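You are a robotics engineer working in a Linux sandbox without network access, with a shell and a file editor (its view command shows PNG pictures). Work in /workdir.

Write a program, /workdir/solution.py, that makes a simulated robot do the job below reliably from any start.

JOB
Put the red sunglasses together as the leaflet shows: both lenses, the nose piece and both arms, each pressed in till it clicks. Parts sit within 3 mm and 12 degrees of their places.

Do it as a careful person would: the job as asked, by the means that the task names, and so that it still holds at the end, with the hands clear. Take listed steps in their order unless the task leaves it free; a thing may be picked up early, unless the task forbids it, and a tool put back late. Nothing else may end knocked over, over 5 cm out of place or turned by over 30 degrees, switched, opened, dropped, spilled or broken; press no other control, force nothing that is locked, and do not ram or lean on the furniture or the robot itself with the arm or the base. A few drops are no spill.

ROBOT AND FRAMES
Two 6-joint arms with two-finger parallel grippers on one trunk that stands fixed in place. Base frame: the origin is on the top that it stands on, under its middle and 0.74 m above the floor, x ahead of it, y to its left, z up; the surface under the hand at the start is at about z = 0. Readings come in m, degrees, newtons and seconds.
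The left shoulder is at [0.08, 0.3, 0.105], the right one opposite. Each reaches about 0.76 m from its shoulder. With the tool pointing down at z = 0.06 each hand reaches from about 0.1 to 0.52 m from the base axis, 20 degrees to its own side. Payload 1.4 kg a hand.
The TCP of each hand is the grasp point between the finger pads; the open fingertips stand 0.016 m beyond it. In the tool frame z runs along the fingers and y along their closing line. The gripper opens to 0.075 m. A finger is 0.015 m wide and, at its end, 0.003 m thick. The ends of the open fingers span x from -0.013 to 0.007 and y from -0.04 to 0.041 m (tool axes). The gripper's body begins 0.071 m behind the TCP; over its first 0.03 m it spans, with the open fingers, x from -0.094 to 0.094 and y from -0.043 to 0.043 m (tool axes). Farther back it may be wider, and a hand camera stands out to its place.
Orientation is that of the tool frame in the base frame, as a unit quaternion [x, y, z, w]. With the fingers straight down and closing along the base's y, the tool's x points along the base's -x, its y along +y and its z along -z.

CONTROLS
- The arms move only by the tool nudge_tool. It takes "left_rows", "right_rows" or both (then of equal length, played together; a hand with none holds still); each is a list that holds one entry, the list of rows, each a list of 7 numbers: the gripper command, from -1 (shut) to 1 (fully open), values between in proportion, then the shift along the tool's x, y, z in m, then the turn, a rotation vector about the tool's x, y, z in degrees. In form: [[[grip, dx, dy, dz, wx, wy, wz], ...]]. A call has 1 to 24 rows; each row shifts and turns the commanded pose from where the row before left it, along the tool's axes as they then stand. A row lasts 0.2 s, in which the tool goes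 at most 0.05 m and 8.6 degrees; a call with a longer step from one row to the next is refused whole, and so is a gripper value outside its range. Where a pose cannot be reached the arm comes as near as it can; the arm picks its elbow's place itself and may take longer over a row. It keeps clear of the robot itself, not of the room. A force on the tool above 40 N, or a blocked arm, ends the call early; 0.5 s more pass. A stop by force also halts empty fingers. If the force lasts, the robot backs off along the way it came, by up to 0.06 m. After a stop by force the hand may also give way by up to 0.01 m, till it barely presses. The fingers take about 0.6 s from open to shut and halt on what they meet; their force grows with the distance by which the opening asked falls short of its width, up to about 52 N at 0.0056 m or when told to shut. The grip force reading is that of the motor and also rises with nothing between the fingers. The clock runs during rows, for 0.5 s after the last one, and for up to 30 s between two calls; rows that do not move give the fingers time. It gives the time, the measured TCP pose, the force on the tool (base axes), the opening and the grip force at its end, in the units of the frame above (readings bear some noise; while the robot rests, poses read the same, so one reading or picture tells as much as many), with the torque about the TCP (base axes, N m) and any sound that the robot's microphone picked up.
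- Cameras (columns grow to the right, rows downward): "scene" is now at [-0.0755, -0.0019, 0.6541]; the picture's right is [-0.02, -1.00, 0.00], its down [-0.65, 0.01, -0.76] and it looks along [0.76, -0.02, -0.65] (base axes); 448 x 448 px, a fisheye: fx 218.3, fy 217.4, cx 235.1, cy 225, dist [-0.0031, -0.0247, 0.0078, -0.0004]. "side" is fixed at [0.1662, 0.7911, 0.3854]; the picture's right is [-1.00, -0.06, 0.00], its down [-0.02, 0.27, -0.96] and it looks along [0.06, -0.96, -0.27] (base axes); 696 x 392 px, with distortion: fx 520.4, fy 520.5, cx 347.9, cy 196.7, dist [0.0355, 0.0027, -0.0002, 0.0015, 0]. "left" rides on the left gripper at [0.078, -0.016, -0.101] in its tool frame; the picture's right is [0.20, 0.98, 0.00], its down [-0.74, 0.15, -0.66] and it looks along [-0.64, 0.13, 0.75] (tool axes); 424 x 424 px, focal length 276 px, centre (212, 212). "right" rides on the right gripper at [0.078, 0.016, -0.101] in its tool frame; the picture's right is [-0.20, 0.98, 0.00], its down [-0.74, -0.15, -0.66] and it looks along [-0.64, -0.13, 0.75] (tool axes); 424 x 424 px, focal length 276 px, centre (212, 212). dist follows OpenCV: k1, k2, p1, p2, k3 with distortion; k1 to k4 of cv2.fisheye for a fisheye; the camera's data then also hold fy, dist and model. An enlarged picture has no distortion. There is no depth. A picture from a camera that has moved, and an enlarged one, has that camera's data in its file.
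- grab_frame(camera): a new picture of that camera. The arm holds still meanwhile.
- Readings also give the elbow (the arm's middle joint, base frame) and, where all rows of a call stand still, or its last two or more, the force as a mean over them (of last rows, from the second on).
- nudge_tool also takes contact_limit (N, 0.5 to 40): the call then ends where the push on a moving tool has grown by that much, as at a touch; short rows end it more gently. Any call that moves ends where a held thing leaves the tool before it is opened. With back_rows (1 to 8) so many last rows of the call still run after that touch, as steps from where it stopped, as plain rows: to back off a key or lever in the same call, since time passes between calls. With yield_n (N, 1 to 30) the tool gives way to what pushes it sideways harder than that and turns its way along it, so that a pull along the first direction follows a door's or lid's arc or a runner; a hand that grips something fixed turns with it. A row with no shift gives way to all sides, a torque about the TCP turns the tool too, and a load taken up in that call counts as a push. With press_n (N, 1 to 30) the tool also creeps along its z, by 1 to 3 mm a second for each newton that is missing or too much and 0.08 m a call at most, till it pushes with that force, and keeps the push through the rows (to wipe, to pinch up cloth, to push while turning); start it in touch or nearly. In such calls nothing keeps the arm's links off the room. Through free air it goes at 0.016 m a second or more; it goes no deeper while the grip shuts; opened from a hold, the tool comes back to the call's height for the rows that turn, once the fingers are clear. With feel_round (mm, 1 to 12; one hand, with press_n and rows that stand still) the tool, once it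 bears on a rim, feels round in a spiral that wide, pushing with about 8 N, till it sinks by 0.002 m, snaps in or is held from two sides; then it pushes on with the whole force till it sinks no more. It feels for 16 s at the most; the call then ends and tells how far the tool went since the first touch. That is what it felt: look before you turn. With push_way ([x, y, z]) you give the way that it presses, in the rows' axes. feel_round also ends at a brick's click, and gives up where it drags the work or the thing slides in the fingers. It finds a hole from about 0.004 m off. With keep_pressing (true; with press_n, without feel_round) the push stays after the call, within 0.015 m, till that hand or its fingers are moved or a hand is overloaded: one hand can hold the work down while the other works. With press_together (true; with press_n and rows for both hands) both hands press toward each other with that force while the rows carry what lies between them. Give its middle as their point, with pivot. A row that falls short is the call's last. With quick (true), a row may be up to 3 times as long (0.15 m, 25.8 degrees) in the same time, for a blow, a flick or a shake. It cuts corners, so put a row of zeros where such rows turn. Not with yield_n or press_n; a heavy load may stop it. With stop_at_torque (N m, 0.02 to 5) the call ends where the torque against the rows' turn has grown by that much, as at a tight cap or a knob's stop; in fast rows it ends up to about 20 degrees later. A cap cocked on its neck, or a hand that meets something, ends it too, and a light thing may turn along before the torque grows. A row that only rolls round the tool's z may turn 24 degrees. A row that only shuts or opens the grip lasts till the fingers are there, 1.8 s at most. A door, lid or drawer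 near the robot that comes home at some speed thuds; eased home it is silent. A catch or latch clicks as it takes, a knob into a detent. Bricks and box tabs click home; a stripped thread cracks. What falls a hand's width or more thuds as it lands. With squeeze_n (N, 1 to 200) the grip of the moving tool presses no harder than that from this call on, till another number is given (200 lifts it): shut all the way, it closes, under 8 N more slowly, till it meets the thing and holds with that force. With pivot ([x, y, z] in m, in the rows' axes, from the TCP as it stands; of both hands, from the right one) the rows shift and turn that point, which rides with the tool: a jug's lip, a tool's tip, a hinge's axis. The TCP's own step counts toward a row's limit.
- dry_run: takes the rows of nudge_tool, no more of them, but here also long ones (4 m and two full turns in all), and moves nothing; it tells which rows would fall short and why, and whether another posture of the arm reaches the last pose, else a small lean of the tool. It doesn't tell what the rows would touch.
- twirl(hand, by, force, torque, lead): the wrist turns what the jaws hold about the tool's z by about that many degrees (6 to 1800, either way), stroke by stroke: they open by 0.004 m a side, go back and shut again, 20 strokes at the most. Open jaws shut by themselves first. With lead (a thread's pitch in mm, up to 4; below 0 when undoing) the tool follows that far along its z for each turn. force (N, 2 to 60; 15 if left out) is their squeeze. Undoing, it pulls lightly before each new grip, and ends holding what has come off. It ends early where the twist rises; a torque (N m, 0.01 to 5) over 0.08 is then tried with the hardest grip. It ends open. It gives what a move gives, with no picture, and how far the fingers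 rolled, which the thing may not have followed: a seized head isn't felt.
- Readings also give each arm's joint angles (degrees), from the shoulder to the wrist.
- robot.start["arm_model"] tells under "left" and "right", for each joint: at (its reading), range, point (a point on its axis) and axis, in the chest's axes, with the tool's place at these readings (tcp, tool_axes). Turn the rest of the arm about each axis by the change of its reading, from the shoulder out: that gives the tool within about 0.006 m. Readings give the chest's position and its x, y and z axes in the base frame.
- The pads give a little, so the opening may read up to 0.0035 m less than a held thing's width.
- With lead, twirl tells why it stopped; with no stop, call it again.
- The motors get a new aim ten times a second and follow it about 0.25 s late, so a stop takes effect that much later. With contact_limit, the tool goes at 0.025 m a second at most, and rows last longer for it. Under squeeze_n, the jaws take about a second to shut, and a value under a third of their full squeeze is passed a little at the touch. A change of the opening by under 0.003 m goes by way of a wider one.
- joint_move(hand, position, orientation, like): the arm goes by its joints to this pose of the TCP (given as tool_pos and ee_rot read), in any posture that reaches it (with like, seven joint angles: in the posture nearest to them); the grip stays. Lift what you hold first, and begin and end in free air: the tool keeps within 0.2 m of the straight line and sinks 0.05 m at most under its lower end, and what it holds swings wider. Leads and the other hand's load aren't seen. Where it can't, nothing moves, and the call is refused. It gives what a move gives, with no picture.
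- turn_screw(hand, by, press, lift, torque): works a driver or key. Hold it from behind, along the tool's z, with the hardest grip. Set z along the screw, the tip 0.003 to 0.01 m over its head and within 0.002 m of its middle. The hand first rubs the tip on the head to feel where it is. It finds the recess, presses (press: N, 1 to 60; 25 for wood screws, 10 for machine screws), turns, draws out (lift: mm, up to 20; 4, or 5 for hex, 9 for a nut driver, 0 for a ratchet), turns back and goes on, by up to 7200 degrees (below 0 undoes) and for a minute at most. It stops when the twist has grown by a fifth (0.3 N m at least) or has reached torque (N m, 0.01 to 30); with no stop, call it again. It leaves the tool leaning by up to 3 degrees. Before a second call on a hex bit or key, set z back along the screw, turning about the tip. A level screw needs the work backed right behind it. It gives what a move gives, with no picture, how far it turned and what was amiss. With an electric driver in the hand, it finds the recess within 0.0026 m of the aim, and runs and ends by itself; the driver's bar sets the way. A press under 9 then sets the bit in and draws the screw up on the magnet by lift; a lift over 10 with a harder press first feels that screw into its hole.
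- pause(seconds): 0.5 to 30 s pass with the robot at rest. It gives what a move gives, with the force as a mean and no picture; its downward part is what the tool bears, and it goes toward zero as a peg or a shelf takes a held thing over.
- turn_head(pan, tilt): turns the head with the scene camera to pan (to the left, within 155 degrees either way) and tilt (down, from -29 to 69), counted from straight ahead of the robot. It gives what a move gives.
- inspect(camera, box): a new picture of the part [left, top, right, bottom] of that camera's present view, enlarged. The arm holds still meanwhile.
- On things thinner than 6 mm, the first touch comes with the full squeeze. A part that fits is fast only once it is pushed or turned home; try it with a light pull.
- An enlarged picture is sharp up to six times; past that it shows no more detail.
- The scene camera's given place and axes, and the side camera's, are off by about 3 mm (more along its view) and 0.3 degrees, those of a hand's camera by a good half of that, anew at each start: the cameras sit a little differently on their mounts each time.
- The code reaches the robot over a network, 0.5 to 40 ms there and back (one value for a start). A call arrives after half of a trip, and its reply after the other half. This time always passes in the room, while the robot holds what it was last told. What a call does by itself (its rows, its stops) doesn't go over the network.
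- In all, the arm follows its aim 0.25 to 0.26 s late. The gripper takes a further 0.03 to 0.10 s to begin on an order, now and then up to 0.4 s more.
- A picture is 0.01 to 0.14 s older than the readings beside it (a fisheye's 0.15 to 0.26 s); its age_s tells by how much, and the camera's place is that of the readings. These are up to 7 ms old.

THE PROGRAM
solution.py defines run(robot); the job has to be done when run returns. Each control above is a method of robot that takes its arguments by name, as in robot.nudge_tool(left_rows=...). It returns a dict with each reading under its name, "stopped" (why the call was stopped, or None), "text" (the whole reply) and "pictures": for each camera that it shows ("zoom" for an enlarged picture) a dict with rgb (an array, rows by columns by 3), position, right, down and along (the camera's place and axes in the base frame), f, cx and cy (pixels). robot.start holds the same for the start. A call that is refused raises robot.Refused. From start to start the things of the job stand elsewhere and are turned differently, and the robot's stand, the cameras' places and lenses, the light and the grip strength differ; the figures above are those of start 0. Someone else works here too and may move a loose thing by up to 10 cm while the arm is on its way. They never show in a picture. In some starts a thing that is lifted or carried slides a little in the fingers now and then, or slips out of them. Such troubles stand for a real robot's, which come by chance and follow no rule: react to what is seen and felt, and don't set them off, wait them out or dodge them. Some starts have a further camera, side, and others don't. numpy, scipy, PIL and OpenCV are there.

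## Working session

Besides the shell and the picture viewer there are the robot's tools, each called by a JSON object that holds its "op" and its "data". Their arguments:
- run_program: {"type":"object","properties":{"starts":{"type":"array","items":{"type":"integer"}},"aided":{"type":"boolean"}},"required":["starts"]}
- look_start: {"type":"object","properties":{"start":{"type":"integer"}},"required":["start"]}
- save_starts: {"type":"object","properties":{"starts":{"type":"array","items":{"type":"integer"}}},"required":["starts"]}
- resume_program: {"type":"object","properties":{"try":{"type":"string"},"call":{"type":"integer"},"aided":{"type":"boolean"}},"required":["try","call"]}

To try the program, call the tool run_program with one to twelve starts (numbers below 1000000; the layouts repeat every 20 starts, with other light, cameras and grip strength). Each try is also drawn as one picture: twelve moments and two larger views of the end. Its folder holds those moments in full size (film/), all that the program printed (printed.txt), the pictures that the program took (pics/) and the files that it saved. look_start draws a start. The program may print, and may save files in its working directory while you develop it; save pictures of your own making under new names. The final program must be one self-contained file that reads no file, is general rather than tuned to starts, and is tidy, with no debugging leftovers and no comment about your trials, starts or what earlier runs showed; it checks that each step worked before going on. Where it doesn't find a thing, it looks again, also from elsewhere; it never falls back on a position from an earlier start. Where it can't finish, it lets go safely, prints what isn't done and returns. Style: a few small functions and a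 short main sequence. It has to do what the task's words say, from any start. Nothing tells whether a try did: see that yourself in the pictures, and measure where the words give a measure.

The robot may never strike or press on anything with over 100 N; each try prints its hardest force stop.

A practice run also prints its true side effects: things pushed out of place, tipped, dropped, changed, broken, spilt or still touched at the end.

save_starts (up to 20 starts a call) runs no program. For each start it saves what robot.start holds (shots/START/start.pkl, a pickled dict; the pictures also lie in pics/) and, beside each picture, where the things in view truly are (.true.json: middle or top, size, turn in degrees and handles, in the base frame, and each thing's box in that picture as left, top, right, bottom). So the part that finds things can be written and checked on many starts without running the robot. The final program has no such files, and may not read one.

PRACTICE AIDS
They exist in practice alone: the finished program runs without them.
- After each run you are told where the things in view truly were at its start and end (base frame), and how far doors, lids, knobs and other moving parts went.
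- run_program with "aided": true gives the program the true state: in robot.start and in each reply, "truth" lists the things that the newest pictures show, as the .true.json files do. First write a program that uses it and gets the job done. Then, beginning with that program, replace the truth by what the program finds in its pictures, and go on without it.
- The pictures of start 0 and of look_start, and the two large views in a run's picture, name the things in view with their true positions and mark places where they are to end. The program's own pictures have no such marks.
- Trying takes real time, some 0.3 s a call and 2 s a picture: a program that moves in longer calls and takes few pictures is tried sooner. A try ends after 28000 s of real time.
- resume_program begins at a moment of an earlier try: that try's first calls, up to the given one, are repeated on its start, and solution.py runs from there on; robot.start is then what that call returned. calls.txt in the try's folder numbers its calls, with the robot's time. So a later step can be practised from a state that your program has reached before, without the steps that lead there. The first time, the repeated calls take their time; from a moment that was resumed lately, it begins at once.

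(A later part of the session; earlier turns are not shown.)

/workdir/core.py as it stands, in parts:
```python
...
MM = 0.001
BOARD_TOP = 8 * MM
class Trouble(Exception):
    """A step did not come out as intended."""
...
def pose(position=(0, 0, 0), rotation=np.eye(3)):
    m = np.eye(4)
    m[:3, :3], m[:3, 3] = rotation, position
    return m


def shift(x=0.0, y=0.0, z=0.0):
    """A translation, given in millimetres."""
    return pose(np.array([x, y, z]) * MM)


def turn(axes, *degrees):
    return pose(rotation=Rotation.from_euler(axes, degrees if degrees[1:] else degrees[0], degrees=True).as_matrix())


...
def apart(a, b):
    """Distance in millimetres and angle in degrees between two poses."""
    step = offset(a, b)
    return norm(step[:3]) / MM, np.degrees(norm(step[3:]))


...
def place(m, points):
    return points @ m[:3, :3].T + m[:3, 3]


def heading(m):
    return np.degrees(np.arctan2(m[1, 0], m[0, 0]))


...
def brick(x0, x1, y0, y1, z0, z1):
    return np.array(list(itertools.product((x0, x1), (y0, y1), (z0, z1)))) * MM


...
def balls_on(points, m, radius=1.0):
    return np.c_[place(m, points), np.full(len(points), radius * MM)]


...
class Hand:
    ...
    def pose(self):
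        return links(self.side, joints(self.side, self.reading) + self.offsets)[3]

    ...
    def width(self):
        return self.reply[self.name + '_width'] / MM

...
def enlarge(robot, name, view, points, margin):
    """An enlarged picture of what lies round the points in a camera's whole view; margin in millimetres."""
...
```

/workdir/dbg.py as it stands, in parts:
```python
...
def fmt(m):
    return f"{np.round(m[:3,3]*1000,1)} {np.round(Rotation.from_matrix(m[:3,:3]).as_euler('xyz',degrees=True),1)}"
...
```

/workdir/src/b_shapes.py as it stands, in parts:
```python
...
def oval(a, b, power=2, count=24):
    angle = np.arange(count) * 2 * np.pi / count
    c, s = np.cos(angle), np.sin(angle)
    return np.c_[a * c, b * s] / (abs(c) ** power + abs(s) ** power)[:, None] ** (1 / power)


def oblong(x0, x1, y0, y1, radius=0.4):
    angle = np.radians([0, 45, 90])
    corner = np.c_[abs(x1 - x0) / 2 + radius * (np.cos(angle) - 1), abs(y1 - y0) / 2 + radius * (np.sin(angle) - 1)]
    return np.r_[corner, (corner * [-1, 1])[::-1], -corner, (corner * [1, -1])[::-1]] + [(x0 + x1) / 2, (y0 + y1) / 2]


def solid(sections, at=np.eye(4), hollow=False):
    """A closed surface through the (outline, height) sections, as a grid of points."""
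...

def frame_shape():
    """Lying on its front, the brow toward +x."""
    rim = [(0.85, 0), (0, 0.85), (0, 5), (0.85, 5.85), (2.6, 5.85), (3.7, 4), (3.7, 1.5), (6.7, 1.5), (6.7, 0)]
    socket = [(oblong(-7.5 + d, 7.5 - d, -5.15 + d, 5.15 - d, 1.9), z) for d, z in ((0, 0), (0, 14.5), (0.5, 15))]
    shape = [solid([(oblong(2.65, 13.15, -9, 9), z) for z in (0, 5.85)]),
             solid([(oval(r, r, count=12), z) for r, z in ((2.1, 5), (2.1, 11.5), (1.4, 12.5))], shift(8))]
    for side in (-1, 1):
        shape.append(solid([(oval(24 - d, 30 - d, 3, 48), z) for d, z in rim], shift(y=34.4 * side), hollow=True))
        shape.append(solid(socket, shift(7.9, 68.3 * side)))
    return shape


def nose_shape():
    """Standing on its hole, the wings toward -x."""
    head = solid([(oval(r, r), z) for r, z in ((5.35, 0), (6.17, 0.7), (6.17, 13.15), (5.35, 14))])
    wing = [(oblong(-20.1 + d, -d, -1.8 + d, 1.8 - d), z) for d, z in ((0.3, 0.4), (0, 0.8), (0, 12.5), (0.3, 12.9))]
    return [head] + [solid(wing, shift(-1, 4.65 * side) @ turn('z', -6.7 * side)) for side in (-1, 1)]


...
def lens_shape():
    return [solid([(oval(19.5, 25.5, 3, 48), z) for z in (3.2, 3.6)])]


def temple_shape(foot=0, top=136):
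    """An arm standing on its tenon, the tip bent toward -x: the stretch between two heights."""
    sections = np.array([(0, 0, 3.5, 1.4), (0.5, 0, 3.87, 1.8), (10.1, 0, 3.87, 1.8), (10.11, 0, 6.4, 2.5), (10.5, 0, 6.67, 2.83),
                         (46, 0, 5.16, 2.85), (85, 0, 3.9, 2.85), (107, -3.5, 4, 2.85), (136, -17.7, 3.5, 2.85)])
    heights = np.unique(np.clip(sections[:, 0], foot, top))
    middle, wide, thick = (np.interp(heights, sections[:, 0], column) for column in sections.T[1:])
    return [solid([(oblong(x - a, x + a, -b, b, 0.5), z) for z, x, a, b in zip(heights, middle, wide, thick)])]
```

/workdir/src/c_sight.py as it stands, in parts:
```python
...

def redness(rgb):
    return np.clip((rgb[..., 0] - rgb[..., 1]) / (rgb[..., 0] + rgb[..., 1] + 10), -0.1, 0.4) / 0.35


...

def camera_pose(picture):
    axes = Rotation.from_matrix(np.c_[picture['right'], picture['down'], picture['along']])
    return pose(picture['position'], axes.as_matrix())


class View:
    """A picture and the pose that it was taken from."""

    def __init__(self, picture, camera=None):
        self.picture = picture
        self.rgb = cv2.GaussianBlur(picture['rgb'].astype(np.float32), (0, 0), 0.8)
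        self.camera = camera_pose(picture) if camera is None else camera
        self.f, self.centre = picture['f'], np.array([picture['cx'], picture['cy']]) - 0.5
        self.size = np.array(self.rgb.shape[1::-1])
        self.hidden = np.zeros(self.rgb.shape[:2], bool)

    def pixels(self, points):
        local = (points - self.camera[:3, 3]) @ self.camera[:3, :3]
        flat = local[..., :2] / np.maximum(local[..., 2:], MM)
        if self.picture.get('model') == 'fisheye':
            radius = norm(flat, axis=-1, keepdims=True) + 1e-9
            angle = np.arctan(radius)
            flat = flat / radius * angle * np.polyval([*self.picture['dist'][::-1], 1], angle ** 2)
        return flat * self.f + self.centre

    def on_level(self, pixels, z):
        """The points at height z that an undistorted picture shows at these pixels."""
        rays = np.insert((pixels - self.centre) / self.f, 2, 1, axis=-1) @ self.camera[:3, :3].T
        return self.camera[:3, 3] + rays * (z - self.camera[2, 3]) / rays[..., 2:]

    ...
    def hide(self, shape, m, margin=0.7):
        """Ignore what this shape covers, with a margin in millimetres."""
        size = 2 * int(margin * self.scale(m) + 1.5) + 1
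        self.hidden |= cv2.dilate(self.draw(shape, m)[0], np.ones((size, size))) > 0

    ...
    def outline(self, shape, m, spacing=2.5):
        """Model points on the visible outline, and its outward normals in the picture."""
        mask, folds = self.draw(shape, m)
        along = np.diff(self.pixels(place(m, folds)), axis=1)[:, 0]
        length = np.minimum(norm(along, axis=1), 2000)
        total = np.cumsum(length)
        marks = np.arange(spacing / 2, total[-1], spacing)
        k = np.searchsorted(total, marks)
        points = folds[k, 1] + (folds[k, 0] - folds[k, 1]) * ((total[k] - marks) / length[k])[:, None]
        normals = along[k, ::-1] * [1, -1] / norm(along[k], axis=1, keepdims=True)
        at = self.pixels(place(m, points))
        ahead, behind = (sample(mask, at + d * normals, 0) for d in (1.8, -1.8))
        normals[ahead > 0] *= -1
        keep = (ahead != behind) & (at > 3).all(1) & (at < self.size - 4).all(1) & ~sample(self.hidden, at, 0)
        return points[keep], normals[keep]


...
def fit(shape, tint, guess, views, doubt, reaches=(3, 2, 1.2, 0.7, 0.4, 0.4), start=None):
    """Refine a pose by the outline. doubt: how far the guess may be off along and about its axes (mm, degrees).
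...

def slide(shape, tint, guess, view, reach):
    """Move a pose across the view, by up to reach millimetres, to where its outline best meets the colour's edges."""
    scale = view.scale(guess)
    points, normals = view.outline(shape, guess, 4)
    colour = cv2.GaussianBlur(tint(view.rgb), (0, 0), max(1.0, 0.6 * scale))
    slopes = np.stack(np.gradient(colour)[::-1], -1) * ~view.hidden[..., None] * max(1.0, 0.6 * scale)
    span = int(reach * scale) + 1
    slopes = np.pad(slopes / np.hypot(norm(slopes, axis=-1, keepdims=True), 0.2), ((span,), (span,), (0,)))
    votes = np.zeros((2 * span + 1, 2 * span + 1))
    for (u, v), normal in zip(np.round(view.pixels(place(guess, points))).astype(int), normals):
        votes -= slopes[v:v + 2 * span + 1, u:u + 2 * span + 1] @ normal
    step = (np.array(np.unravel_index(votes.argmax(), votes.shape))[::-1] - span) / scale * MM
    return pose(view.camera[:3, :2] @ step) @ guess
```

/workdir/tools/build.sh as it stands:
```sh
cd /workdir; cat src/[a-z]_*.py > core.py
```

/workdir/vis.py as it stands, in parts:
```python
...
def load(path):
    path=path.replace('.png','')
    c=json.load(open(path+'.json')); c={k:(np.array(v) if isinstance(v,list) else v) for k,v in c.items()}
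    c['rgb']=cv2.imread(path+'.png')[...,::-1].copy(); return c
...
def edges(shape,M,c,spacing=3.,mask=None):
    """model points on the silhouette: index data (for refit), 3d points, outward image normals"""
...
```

View /workdir/view/a.png

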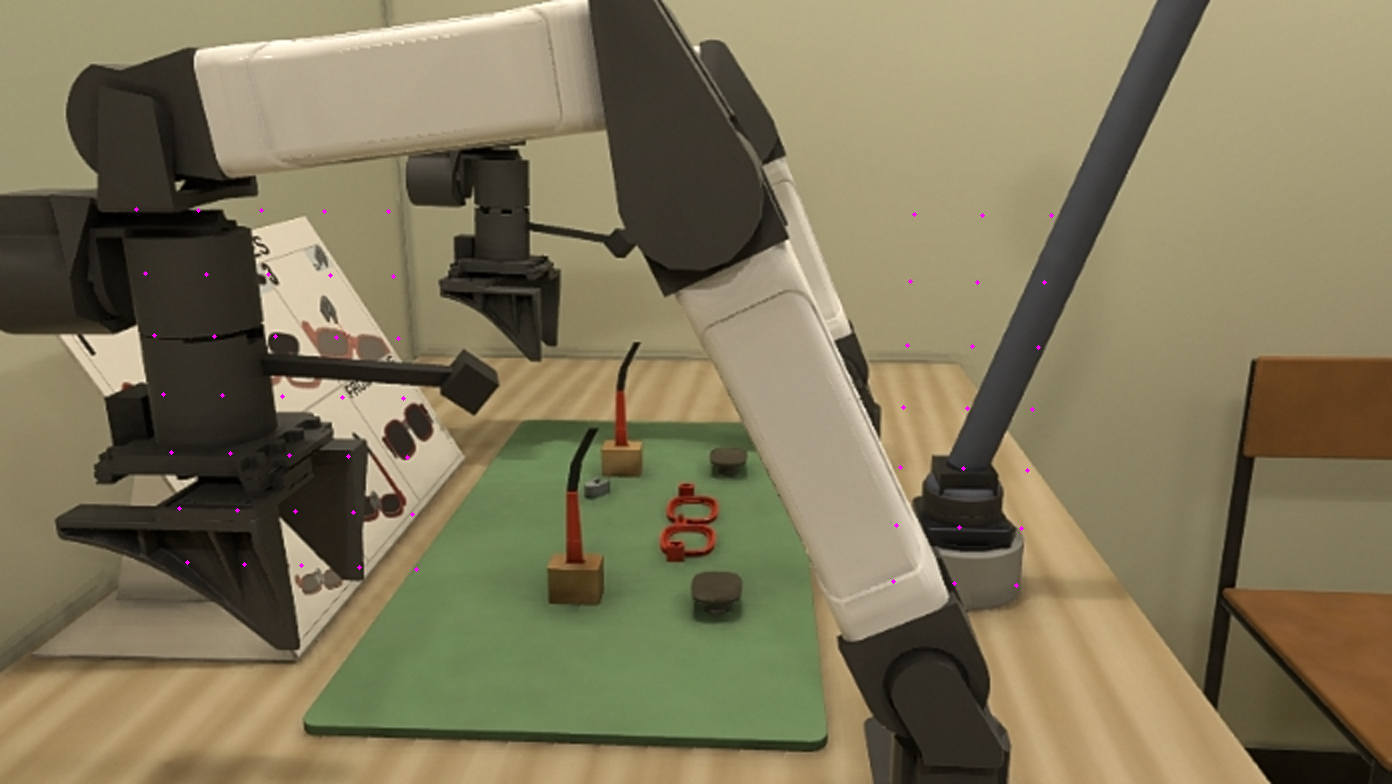

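```bash
cd /workdir
cat > /tmp/a.py <<'E'
import sys; sys.path.insert(0,'/workdir/tools')
from shapefit import *
import glob
log=pickle.load(open('runs/011_start15/log.pkl','rb'))
def board(rgb):
    rgb=rgb.reshape(-1,3).astype(float); g=rgb[rgb[:,1]>1.08*rgb[:,[0,2]].max(1)]; return np.median(g/g[:,1:2],0),len(g)/len(rgb)
for x in log['nose'][::4]+log['frame'][::6]: print(board(x[0]['rgb']))
for s in range(20):
    d=pickle.load(open(glob.glob(f'runs/01[78]_start{s}/survey.pkl')[0],'rb')); b=board(d['tiles'][4]['rgb']); gain=np.array([.73,1,.72])/b[0]; out=f'{s} {b[0]}'
    for name,dz in (('nose piece',0),('dark lens',0),('table',0),('block',0)):
        t=[t for t in d['truth'] if t['name']==(name if name not in ('table','block') else 'sunglasses frame')][0]; P=np.array(t['centre'])
        if name=='nose piece': P=(pose(P)@turn('z',t['yaw']+90)@shift(7.6,0,7))[:3,3]
        if name=='table': P=np.array([.09,-.15,0])
        if name=='block': P=P+[.06,.14,.005]
        for p in d['tiles']:
            v=View(p); u=v.pixels(P)
            if (u>10).all() and (u<438).all():
                c=v.rgb[int(u[1])-1:int(u[1])+2,int(u[0])-1:int(u[0])+2].mean((0,1))*gain; out+=f' {name[:5]} G{c[1]:.0f} w{(c[0]-c[1])/(c[0]+c[1]+10):.2f} b{(c[2]+3)/(c[:2].max()+3):.2f}'; break
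    print(out)
E
python /tmp/a.py
```

```text
(array([0.75, 1.  , 0.71]), 0.80437322000712)
(array([0.75, 1.  , 0.72]), 0.7261314079743681)
(array([0.76, 1.  , 0.74]), 0.7505951851192595)
(array([0.75, 1.  , 0.74]), 0.7846375489498042)
0 [0.86 1.   0.65] nose  G129 w-0.05 b1.00 dark  G64 w-0.00 b0.84 table G158 w0.01 b0.81 block G44 w0.04 b0.49
1 [0.78 1.   0.65] nose  G47 w-0.03 b0.90 dark  G57 w-0.00 b0.84 table G143 w0.01 b0.80 block G53 w-0.03 b0.65
2 [0.78 1.   0.72] nose  G92 w-0.04 b0.94 dark  G71 w-0.01 b0.85 table G166 w0.01 b0.81 block G48 w0.04 b0.51
3 [0.8 1.  0.7] nose  G181 w-0.06 b0.99 dark  G69 w0.00 b0.81 table G201 w0.00 b0.81 block G61 w0.01 b0.60
4 [0.8  1.   0.71] nose  G100 w-0.05 b0.98 dark  G36 w0.03 b0.77 table G116 w0.03 b0.74 block G58 w0.06 b0.52
5 [0.76 1.   0.69] nose  G92 w-0.14 b0.76 dark  G38 w0.04 b0.73 table G133 w0.02 b0.77 block G53 w0.06 b0.47
6 [0.78 1.   0.69] nose  G91 w-0.07 b0.92 dark  G41 w0.01 b0.81 table G120 w0.02 b0.77 block G52 w0.06 b0.50
7 [0.79 1.   0.69] nose  G105 w-0.04 b0.99 dark  G27 w0.06 b0.68 table G128 w0.02 b0.78 block G57 w0.06 b0.51
8 [0.77 1.   0.7 ] nose  G103 w-0.05 b0.99 dark  G45 w0.01 b0.82 table G124 w0.02 b0.78 block G50 w0.07 b0.47
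9 [0.75 1.   0.71] nose  G50 w0.22 b0.44 dark  G46 w0.01 b0.83 table G130 w0.02 b0.77 block G63 w0.07 b0.53
10 [0.76 1.   0.72] nose  G103 w-0.04 b0.98 dark  G29 w0.06 b0.69 table G140 w0.01 b0.78 block G57 w0.06 b0.53
11 [0.74 1.   0.73] nose  G131 w-0.04 b1.00 dark  G55 w0.00 b0.83 table G151 w0.01 b0.80 block G68 w0.06 b0.54
12 [0.81 1.   0.68] nose  G123 w-0.13 b0.78 dark  G58 w0.00 b0.83 table G169 w0.01 b0.82 block G66 w0.06 b0.51
13 [0.78 1.   0.72] nose  G104 w-0.15 b0.74 dark  G62 w0.00 b0.84 table G162 w0.01 b0.80 block G61 w0.05 b0.54
14 [0.81 1.   0.67] nose  G124 w-0.08 b0.91 dark  G71 w0.00 b0.81 table G195 w-0.00 b0.83 block G78 w0.03 b0.54
15 [0.75 1.   0.73] nose  G107 w-0.05 b1.00 dark  G44 w0.01 b0.82 table G125 w0.02 b0.77 block G52 w0.06 b0.53
16 [0.82 1.   0.69] nose  G96 w-0.05 b0.98 dark  G47 w0.01 b0.83 table G127 w0.01 b0.79 block G48 w0.06 b0.49
17 [0.76 1.   0.73] nose  G123 w-0.04 b1.00 dark  G50 w-0.00 b0.83 table G142 w0.01 b0.79 block G54 w0.05 b0.54
18 [0.82 1.   0.69] nose  G134 w-0.04 b0.99 dark  G55 w0.00 b0.82 table G153 w0.01 b0.79 block G62 w0.05 b0.52
19 [0.77 1.   0.73] nose  G162 w-0.04 b0.99 dark  G70 w-0.00 b0.84 table G185 w0.01 b0.81 block G73 w0.06 b0.55
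```

```bash
cd /workdir && python - <<'E'
s=open('src/b_shapes.py').read()
s=s.replace('''def frame_shape():''','''def moved(shape, m):
    return [place(m, grid) for grid in shape]


def frame_shape():''')
s+='''

def block_shape():
    return [solid([(oblong(-20, 20, -14, 14, 2.5), z) for z in (0, 30)])]
'''
open('src/b_shapes.py','w').write(s)

s=open('src/c_sight.py').read()
i=s.index('def redness'); j=s.index('def camera_pose')
s=s[:i]+'''def warmth(rgb):
    return (rgb[..., 0] - rgb[..., 1]) / (rgb[..., 0] + rgb[..., 1] + 10)


def redness(rgb):
    return np.clip(warmth(rgb), -0.15, 0.4) / 0.35


def woodiness(rgb):
    return np.clip(warmth(rgb), -0.15, 0.1) / 0.2


def brownness(rgb):
    return 1.4 - np.minimum(abs(warmth(rgb) - 0.06), 0.2) / 0.13


def greyness(rgb):
    return np.clip((rgb[..., 2] + 3) / (rgb[..., :2].max(-1) + 3) - 0.75, -0.1, 0.3) / 0.2


def darkness(rgb):
    return -rgb[..., 1] / 60


def is_green(rgb):
    return rgb[..., 1] > 1.08 * rgb[..., ::2].max(-1)


def colour_gain(picture, fallback):
    """Channel gains that undo the colour cast, judged by the green board if enough of it shows."""
    rgb = picture['rgb'][::3, ::3].astype(np.float32)
    board = rgb[is_green(rgb)]
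    return fallback if board.size < 0.15 * rgb.size else [0.75, 1, 0.73] / np.median(board / board[:, 1:2], axis=0)


'''+s[j:]
s=s.replace('''    def __init__(self, picture, camera=None):
        self.picture = picture
        self.rgb = cv2.GaussianBlur(picture['rgb'].astype(np.float32), (0, 0), 0.8)
''','''    def __init__(self, picture, camera=None, gain=1):
        self.picture, self.gain = picture, gain
        self.rgb = cv2.GaussianBlur((picture['rgb'] * gain).astype(np.float32), (0, 0), 0.8)
''')
s=s.replace('''    def pixels(self, points):''','''    def crop(self, point, radius):
        """The part of the view within so many millimetres of a point."""
        half = radius * self.scale(pose(point))
        (u0, v0), (u1, v1) = np.clip(self.pixels(point) + [[-half], [half]], [[0, 0], [8, 8]], self.size - [[8], [0]]).astype(int)
        picture = dict(self.picture, rgb=self.picture['rgb'][v0:v1, u0:u1], cx=self.picture['cx'] - u0, cy=self.picture['cy'] - v0)
        part = View(picture, self.camera, self.gain)
        part.hidden = self.hidden[v0:v1, u0:u1]
        return part

    def pixels(self, points):''')
s=s.replace("marks = np.arange(spacing / 2, total[-1], spacing)","marks = np.arange(spacing / 2, length.sum(), spacing)")
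i=s.index('def slide')
s=s[:i]+'''def slide(shape, tint, guesses, view, reach):
    """Move each guess across the view, by up to reach millimetres, to where its outline best meets the colour's edges.

    Returns the poses, the most convincing first."""
    scale = view.scale(guesses[0])
    blur, span = max(1.0, 0.6 * scale), int(reach * scale) + 1
    slopes = np.stack(np.gradient(cv2.GaussianBlur(tint(view.rgb), (0, 0), blur))[::-1], -1) * ~view.hidden[..., None] * blur
    slopes = np.pad(slopes / np.hypot(norm(slopes, axis=-1, keepdims=True), 0.15), ((span,), (span,), (0,)))
    steps = np.moveaxis(np.mgrid[-span:span + 1, -span:span + 1][::-1], 0, -1)
    results = []
    for guess in guesses:
        points, normals = view.outline(shape, guess, 4)
        votes = -0.02 * (len(points) + 1) * (norm(steps, axis=-1) / span) ** 2
        for (u, v), normal in zip(np.round(view.pixels(place(guess, points))).astype(int), normals.astype(np.float32)):
            votes -= slopes[v:v + 2 * span + 1, u:u + 2 * span + 1] @ normal
        step = steps.reshape(-1, 2)[votes.argmax()] / scale * MM
        results.append((votes.max() / (len(points) + 10), pose(view.camera[:3, :2] @ step) @ guess))
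    return [m for _, m in sorted(results, key=lambda result: -result[0])]
'''
open('src/c_sight.py','w').write(s)
E
cat > src/g_things.py <<'E'


# ---------------------------------------------------------------- the things of the job

def filled(shape, spacing=4):
    """Points all over a shape's surface, about so many millimetres apart."""
    points = []
    for grid in shape:
        count = int(norm(np.diff(grid, axis=0), axis=2).max() / MM / spacing * 2) + 2
        rings = np.linspace(grid[:-1], grid[1:], count).reshape(-1, *grid.shape[1:])
        count = int(norm(grid - np.roll(grid, 1, 1), axis=2).max() / MM / spacing * 2) + 2
        points.append(np.linspace(rings, np.roll(rings, 1, 1), count).reshape(-1, 3))
    points = np.concatenate(points)
    return points[np.unique(np.round(points / MM / spacing), axis=0, return_index=True)[1]]


class Kind:
    """How a sort of thing looks, and in which attitudes it can lie on a level surface."""

    def __init__(self, name, shape, tint, attitudes=(np.eye(4),), yaws=range(0, 360, 15)):
        self.name, self.shape, self.tint, self.yaws = name, shape, tint, yaws
        self.points = filled(shape)
        self.middle = (self.points.min(0) + self.points.max(0)) / 2
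        self.radius = norm(self.points - self.middle, axis=1).max() / MM
        self.rests = [pose(-place(m, self.middle) * [1, 1, 0] - place(m, self.points).min(0) * [0, 0, 1]) @ m for m in attitudes]


class Thing:
    def __init__(self, kind, at):
        self.kind, self.pose = kind, at

    @property
    def middle(self):
        return place(self.pose, self.kind.middle)

    @property
    def balls(self):
        return balls_on(self.kind.points, self.pose)


FRAME = Kind('frame', frame_shape(), redness)
BLOCK = Kind('block', block_shape(), woodiness, yaws=range(0, 180, 15))
STAND = Kind('stand', [solid([(oval(15, 15), z) for z in (-14, -1)])], darkness)
LENS = Kind('lens', lens_shape(), brownness, yaws=range(0, 180, 15))
NOSE = Kind('nose piece', nose_shape(), greyness, [np.eye(4), turn('x', 180), turn('y', -90)] + [turn('zx', a * 6.7, a * 90) for a in (1, -1)])
TEMPLE = Kind('arm', temple_shape(), redness, [turn('x', 90), turn('x', -90)], range(0, 360, 6))
STAND_HEIGHT, BLOCK_FLOOR, BLOCK_DEPTH = 14, 4, 26
E
cat > src/h_survey.py <<'E'


# ---------------------------------------------------------------- finding things

def overview(robot):
    """The work area as one large view from the head, pieced together from enlarged pictures."""
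    whole = View(robot.grab_frame(camera='scene')['pictures']['scene'])
    camera = pose(whole.camera[:3, 3]) @ turn('xzy', 180, -90, -30)
    picture = dict(rgb=np.zeros((720, 1300, 3), np.uint8), f=1000, cx=650, cy=360)
    ground = View(picture, camera).on_level(np.moveaxis(np.mgrid[:720, :1300][::-1], 0, -1), 0)
    best = np.zeros((720, 1300))
    for x, y in itertools.product((140, 370), (260, 0, -260)):
        tile = View(enlarge(robot, 'scene', whole, place(shift(x, y), brick(-130, 130, -145, 145, 0, 0)), 0))
        at = tile.pixels(ground).astype(np.float32)
        inside = np.minimum(at, tile.size - 1 - at).min(2)
        picture['rgb'][inside > best] = cv2.remap(tile.picture['rgb'], at, None, cv2.INTER_LINEAR)[inside > best]
        best = np.maximum(best, inside)
    view = View(picture, camera, colour_gain(picture, 1))
    view.hidden = best < 2
    return view


def find_board(view):
    """The board's pose, with x away from the robot, and half its length and width."""
    outlines, _ = cv2.findContours((is_green(view.rgb) & ~view.hidden).astype(np.uint8), cv2.RETR_EXTERNAL, cv2.CHAIN_APPROX_NONE)
    if not outlines:
        raise Trouble('the board is not to be seen')
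    edge = view.on_level(max(outlines, key=cv2.contourArea)[:, 0], BOARD_TOP)
    middle, _, angle = cv2.minAreaRect((edge[:, :2] / MM).astype(np.float32))
    board = shift(*middle, BOARD_TOP / MM) @ turn('z', (angle + 45) % 90 - 45)
    return board, abs(place(inv(board), edge)[:, :2]).max(0)


def blobs(view, kind, level):
    """The middles of the patches that have this kind's colour and are neither specks nor far too big, largest first."""
    patches = ((kind.tint(view.rgb) > 0.65) & ~view.hidden).astype(np.uint8)
    _, _, sizes, middles = cv2.connectedComponentsWithStats(cv2.morphologyEx(patches, cv2.MORPH_OPEN, np.ones((3, 3))))
    found = []
    for size, middle in sorted(zip(sizes[1:, cv2.CC_STAT_AREA], middles[1:].tolist()), reverse=True):
        spot = view.on_level(np.array(middle), level)
        scale = view.scale(pose(spot))
        if scale > 0 and 0.08 < size / (kind.radius * scale) ** 2 < 4:
            found.append(spot)
    return found


def recognise(view, kind, spot, level, lean=0.5):
    """The pose in which a thing of this kind, lying on this level near the spot, best explains the view, and how well."""
    view, best = view.crop(spot, 2 * kind.radius + 10), (None, 0)
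    for rest in kind.rests:
        shape, height = moved(kind.shape, rest), place(rest, kind.middle)[2]

        def grounded(m):
            return pose(view.on_level(view.pixels(m[:3, 3] + [0, 0, height]), level + height) - [0, 0, height], m[:3, :3])

        guesses = [grounded(pose(spot - [0, 0, height]) @ turn('z', yaw)) for yaw in kind.yaws]
        for guess in slide(shape, kind.tint, guesses, view, 0.6 * kind.radius)[:3]:
            m, quality = fit(shape, kind.tint, grounded(guess), [view], (5, 5, 0.2, lean, lean, 10), (3, 2, 1.5, 1.5))
            if quality - 0.08 * (rest is not kind.rests[0]) > best[1]:
                best = m @ rest, quality - 0.08 * (rest is not kind.rests[0])
    return best
E
sh tools/build.sh
cat > /tmp/a.py <<'E'
import sys; sys.path.insert(0,'/workdir/tools')
from dbg import *
import glob,time
class R:
    def __init__(s,d): s.d=d; s.k=0
    def grab_frame(s,camera): return {'pictures':{'scene':s.d['whole']}}
    def inspect(s,camera,box): s.k+=1; return {'pictures':{'zoom':s.d['tiles'][(s.k-1)%6]}}
for s in map(int,sys.argv[1:]):
    d=pickle.load(open(glob.glob(f'runs/01[78]_start{s}/survey.pkl')[0],'rb')); v=overview(R(d)); B,half=find_board(v); t0=time.time()
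    print(s,'board',fmt(B),half*1000,[(t['name'][:4],t['centre'][:2],t['yaw']+90) for t in d['truth'] if t['name'] in ('nose piece','sunglasses frame')])
    for kind,lv in ((FRAME,.008),(BLOCK,.008),(LENS,.022),(NOSE,.008)):
        out=[]
        for spot in blobs(v,kind,lv+kind.middle[2]):
            if spot[0]>B[0,3]+half[0]+.01: continue
            m,q=recognise(v,kind,spot,lv); out.append((q,m))
        out.sort(key=lambda o:-o[0]); print('  ',kind.name,len(out),[(round(q,2),np.round(place(m,kind.middle)[:2]*1000).tolist(),round(heading(m))) for q,m in out[:3] if m is not None],round(time.time()-t0,1))
        for q,m in out[:2 if kind in (BLOCK,LENS) else 1]: v.hide(kind.shape,m)
E
python /tmp/a.py 0 3 9 11
```

```text
0 board [285.2 -76.8   8. ] [ 0.   0.  -0.2] [167.59 321.91] [('nose', [0.322, -0.156], 61.0), ('sung', [0.224, -0.08], 0.0)]
   frame 1 [(np.float64(0.95), [226.0, -78.0], 0)] 0.2
   block 0 [] 0.2
   lens 7 [(np.float64(1.0), [197.0, 73.0], -1), (np.float64(1.0), [196.0, -229.0], 0), (np.float64(0.47), [312.0, -219.0], 88)] 0.5
   nose piece 3 [(np.float64(0.86), [325.0, -154.0], 60), (np.float64(0.44), [382.0, -263.0], -31), (np.float64(0.42), [384.0, 84.0], -150)] 1.3
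3 board [374.3  66.1   8. ] [ 0.   0.  -0.4] [204.61 322.82] [('nose', [0.064, 0.056], -38.0), ('sung', [0.274, 0.07], 0.0)]
   frame 1 [(np.float64(0.97), [280.0, 67.0], 0)] 0.2
   block 0 [] 0.2
   lens 6 [(np.float64(1.0), [251.0, 219.0], -1), (np.float64(0.99), [250.0, -85.0], 178), (np.float64(0.5), [578.0, 43.0], 149)] 0.4
   nose piece 7 [(np.float64(0.53), [68.0, 54.0], -36), (np.float64(0.52), [65.0, 55.0], 150), (np.float64(0.46), [449.0, -93.0], -2)] 2.0
9 board [282.4  20.6   8. ] [0.  0.  0.1] [167.49 323.08] [('nose', [0.346, 0.186], -64.0), ('sung', [0.224, 0.02], 0.0)]
   frame 1 [(np.float64(0.91), [223.0, 21.0], 0)] 0.2
   block 0 [] 0.2
   lens 7 [(np.float64(1.0), [194.0, 172.0], 0), (np.float64(1.0), [194.0, -131.0], 0), (np.float64(0.42), [300.0, 161.0], 105)] 0.4
   nose piece 3 [(np.float64(0.61), [336.0, 191.0], -81), (np.float64(0.41), [382.0, -148.0], 139), (np.float64(0.39), [373.0, 202.0], 11)] 1.1
11 board [331.7 -31.6   8. ] [0. 0. 0.] [166.73 320.47] [('nose', [0.156, -0.057], 257.0), ('sung', [0.274, -0.03], 0.0)]
   frame 1 [(np.float64(1.0), [273.0, -32.0], 0)] 0.2
   block 0 [] 0.2
   lens 6 [(np.float64(1.0), [244.0, -182.0], 0), (np.float64(1.0), [245.0, 119.0], -1), (np.float64(0.4), [349.0, 105.0], 102)] 0.4
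   nose piece 5 [(np.float64(0.68), [153.0, -58.0], -100), (np.float64(0.49), [437.0, -209.0], 135), (np.float64(0.49), [437.0, -209.0], 135)] 1.6
```

```bash
cd /workdir && cat > tools/fake.py <<'E'
import sys; sys.path.insert(0,'/workdir'); sys.path.insert(0,'/workdir/tools')
from dbg import *
import glob,time
class R:
    def __init__(s,d): s.d=d; s.k=0; s.start=dict(d['start'],pictures=pickle.load(open(f"shots/{d['n']}/start.pkl",'rb'))['pictures'])
    def turn_head(s,**k): return s.start
    def grab_frame(s,camera): return {'pictures':{'scene':s.d['whole']}}
    def inspect(s,camera,box): s.k+=1; return {'pictures':{'zoom':s.d['tiles'][(s.k-1)%6]}}
def load(s):
    d=pickle.load(open(glob.glob(f'runs/01[78]_start{s}/survey.pkl')[0],'rb')); d['n']=s; return d
def sheet(ims,cols,out='view/a.png'):
    h=max(i.shape[0] for i in ims); w=max(i.shape[1] for i in ims); ims=[np.pad(i,((0,h-i.shape[0]),(0,w-i.shape[1]),(0,0))) for i in ims]
    ims+=[np.zeros_like(ims[0])]*(-len(ims)%cols)
    cv2.imwrite(out,np.vstack([np.hstack(ims[i:i+cols]) for i in range(0,len(ims),cols)])[...,::-1])
E
cat > /tmp/b.py <<'E'
import sys; sys.path.insert(0,'/workdir/tools')
from fake import *
A=[];B=[]
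for s in (3,9,11,17,18,16,6):
    d=load(s); v=overview(R(d)); t=[t for t in d['truth'] if t['name']=='nose piece'][0]; c=v.crop(np.array(t['centre']),30)
    A.append(cv2.resize(c.picture['rgb'],(250,250),interpolation=cv2.INTER_CUBIC)); B.append(cv2.resize(np.repeat(np.clip(greyness(c.rgb)*128+64,0,255).astype(np.uint8)[...,None],3,2),(250,250),interpolation=cv2.INTER_CUBIC))
sheet(A+B,7)
E
python /tmp/b.py
```

```text
(no output)
```

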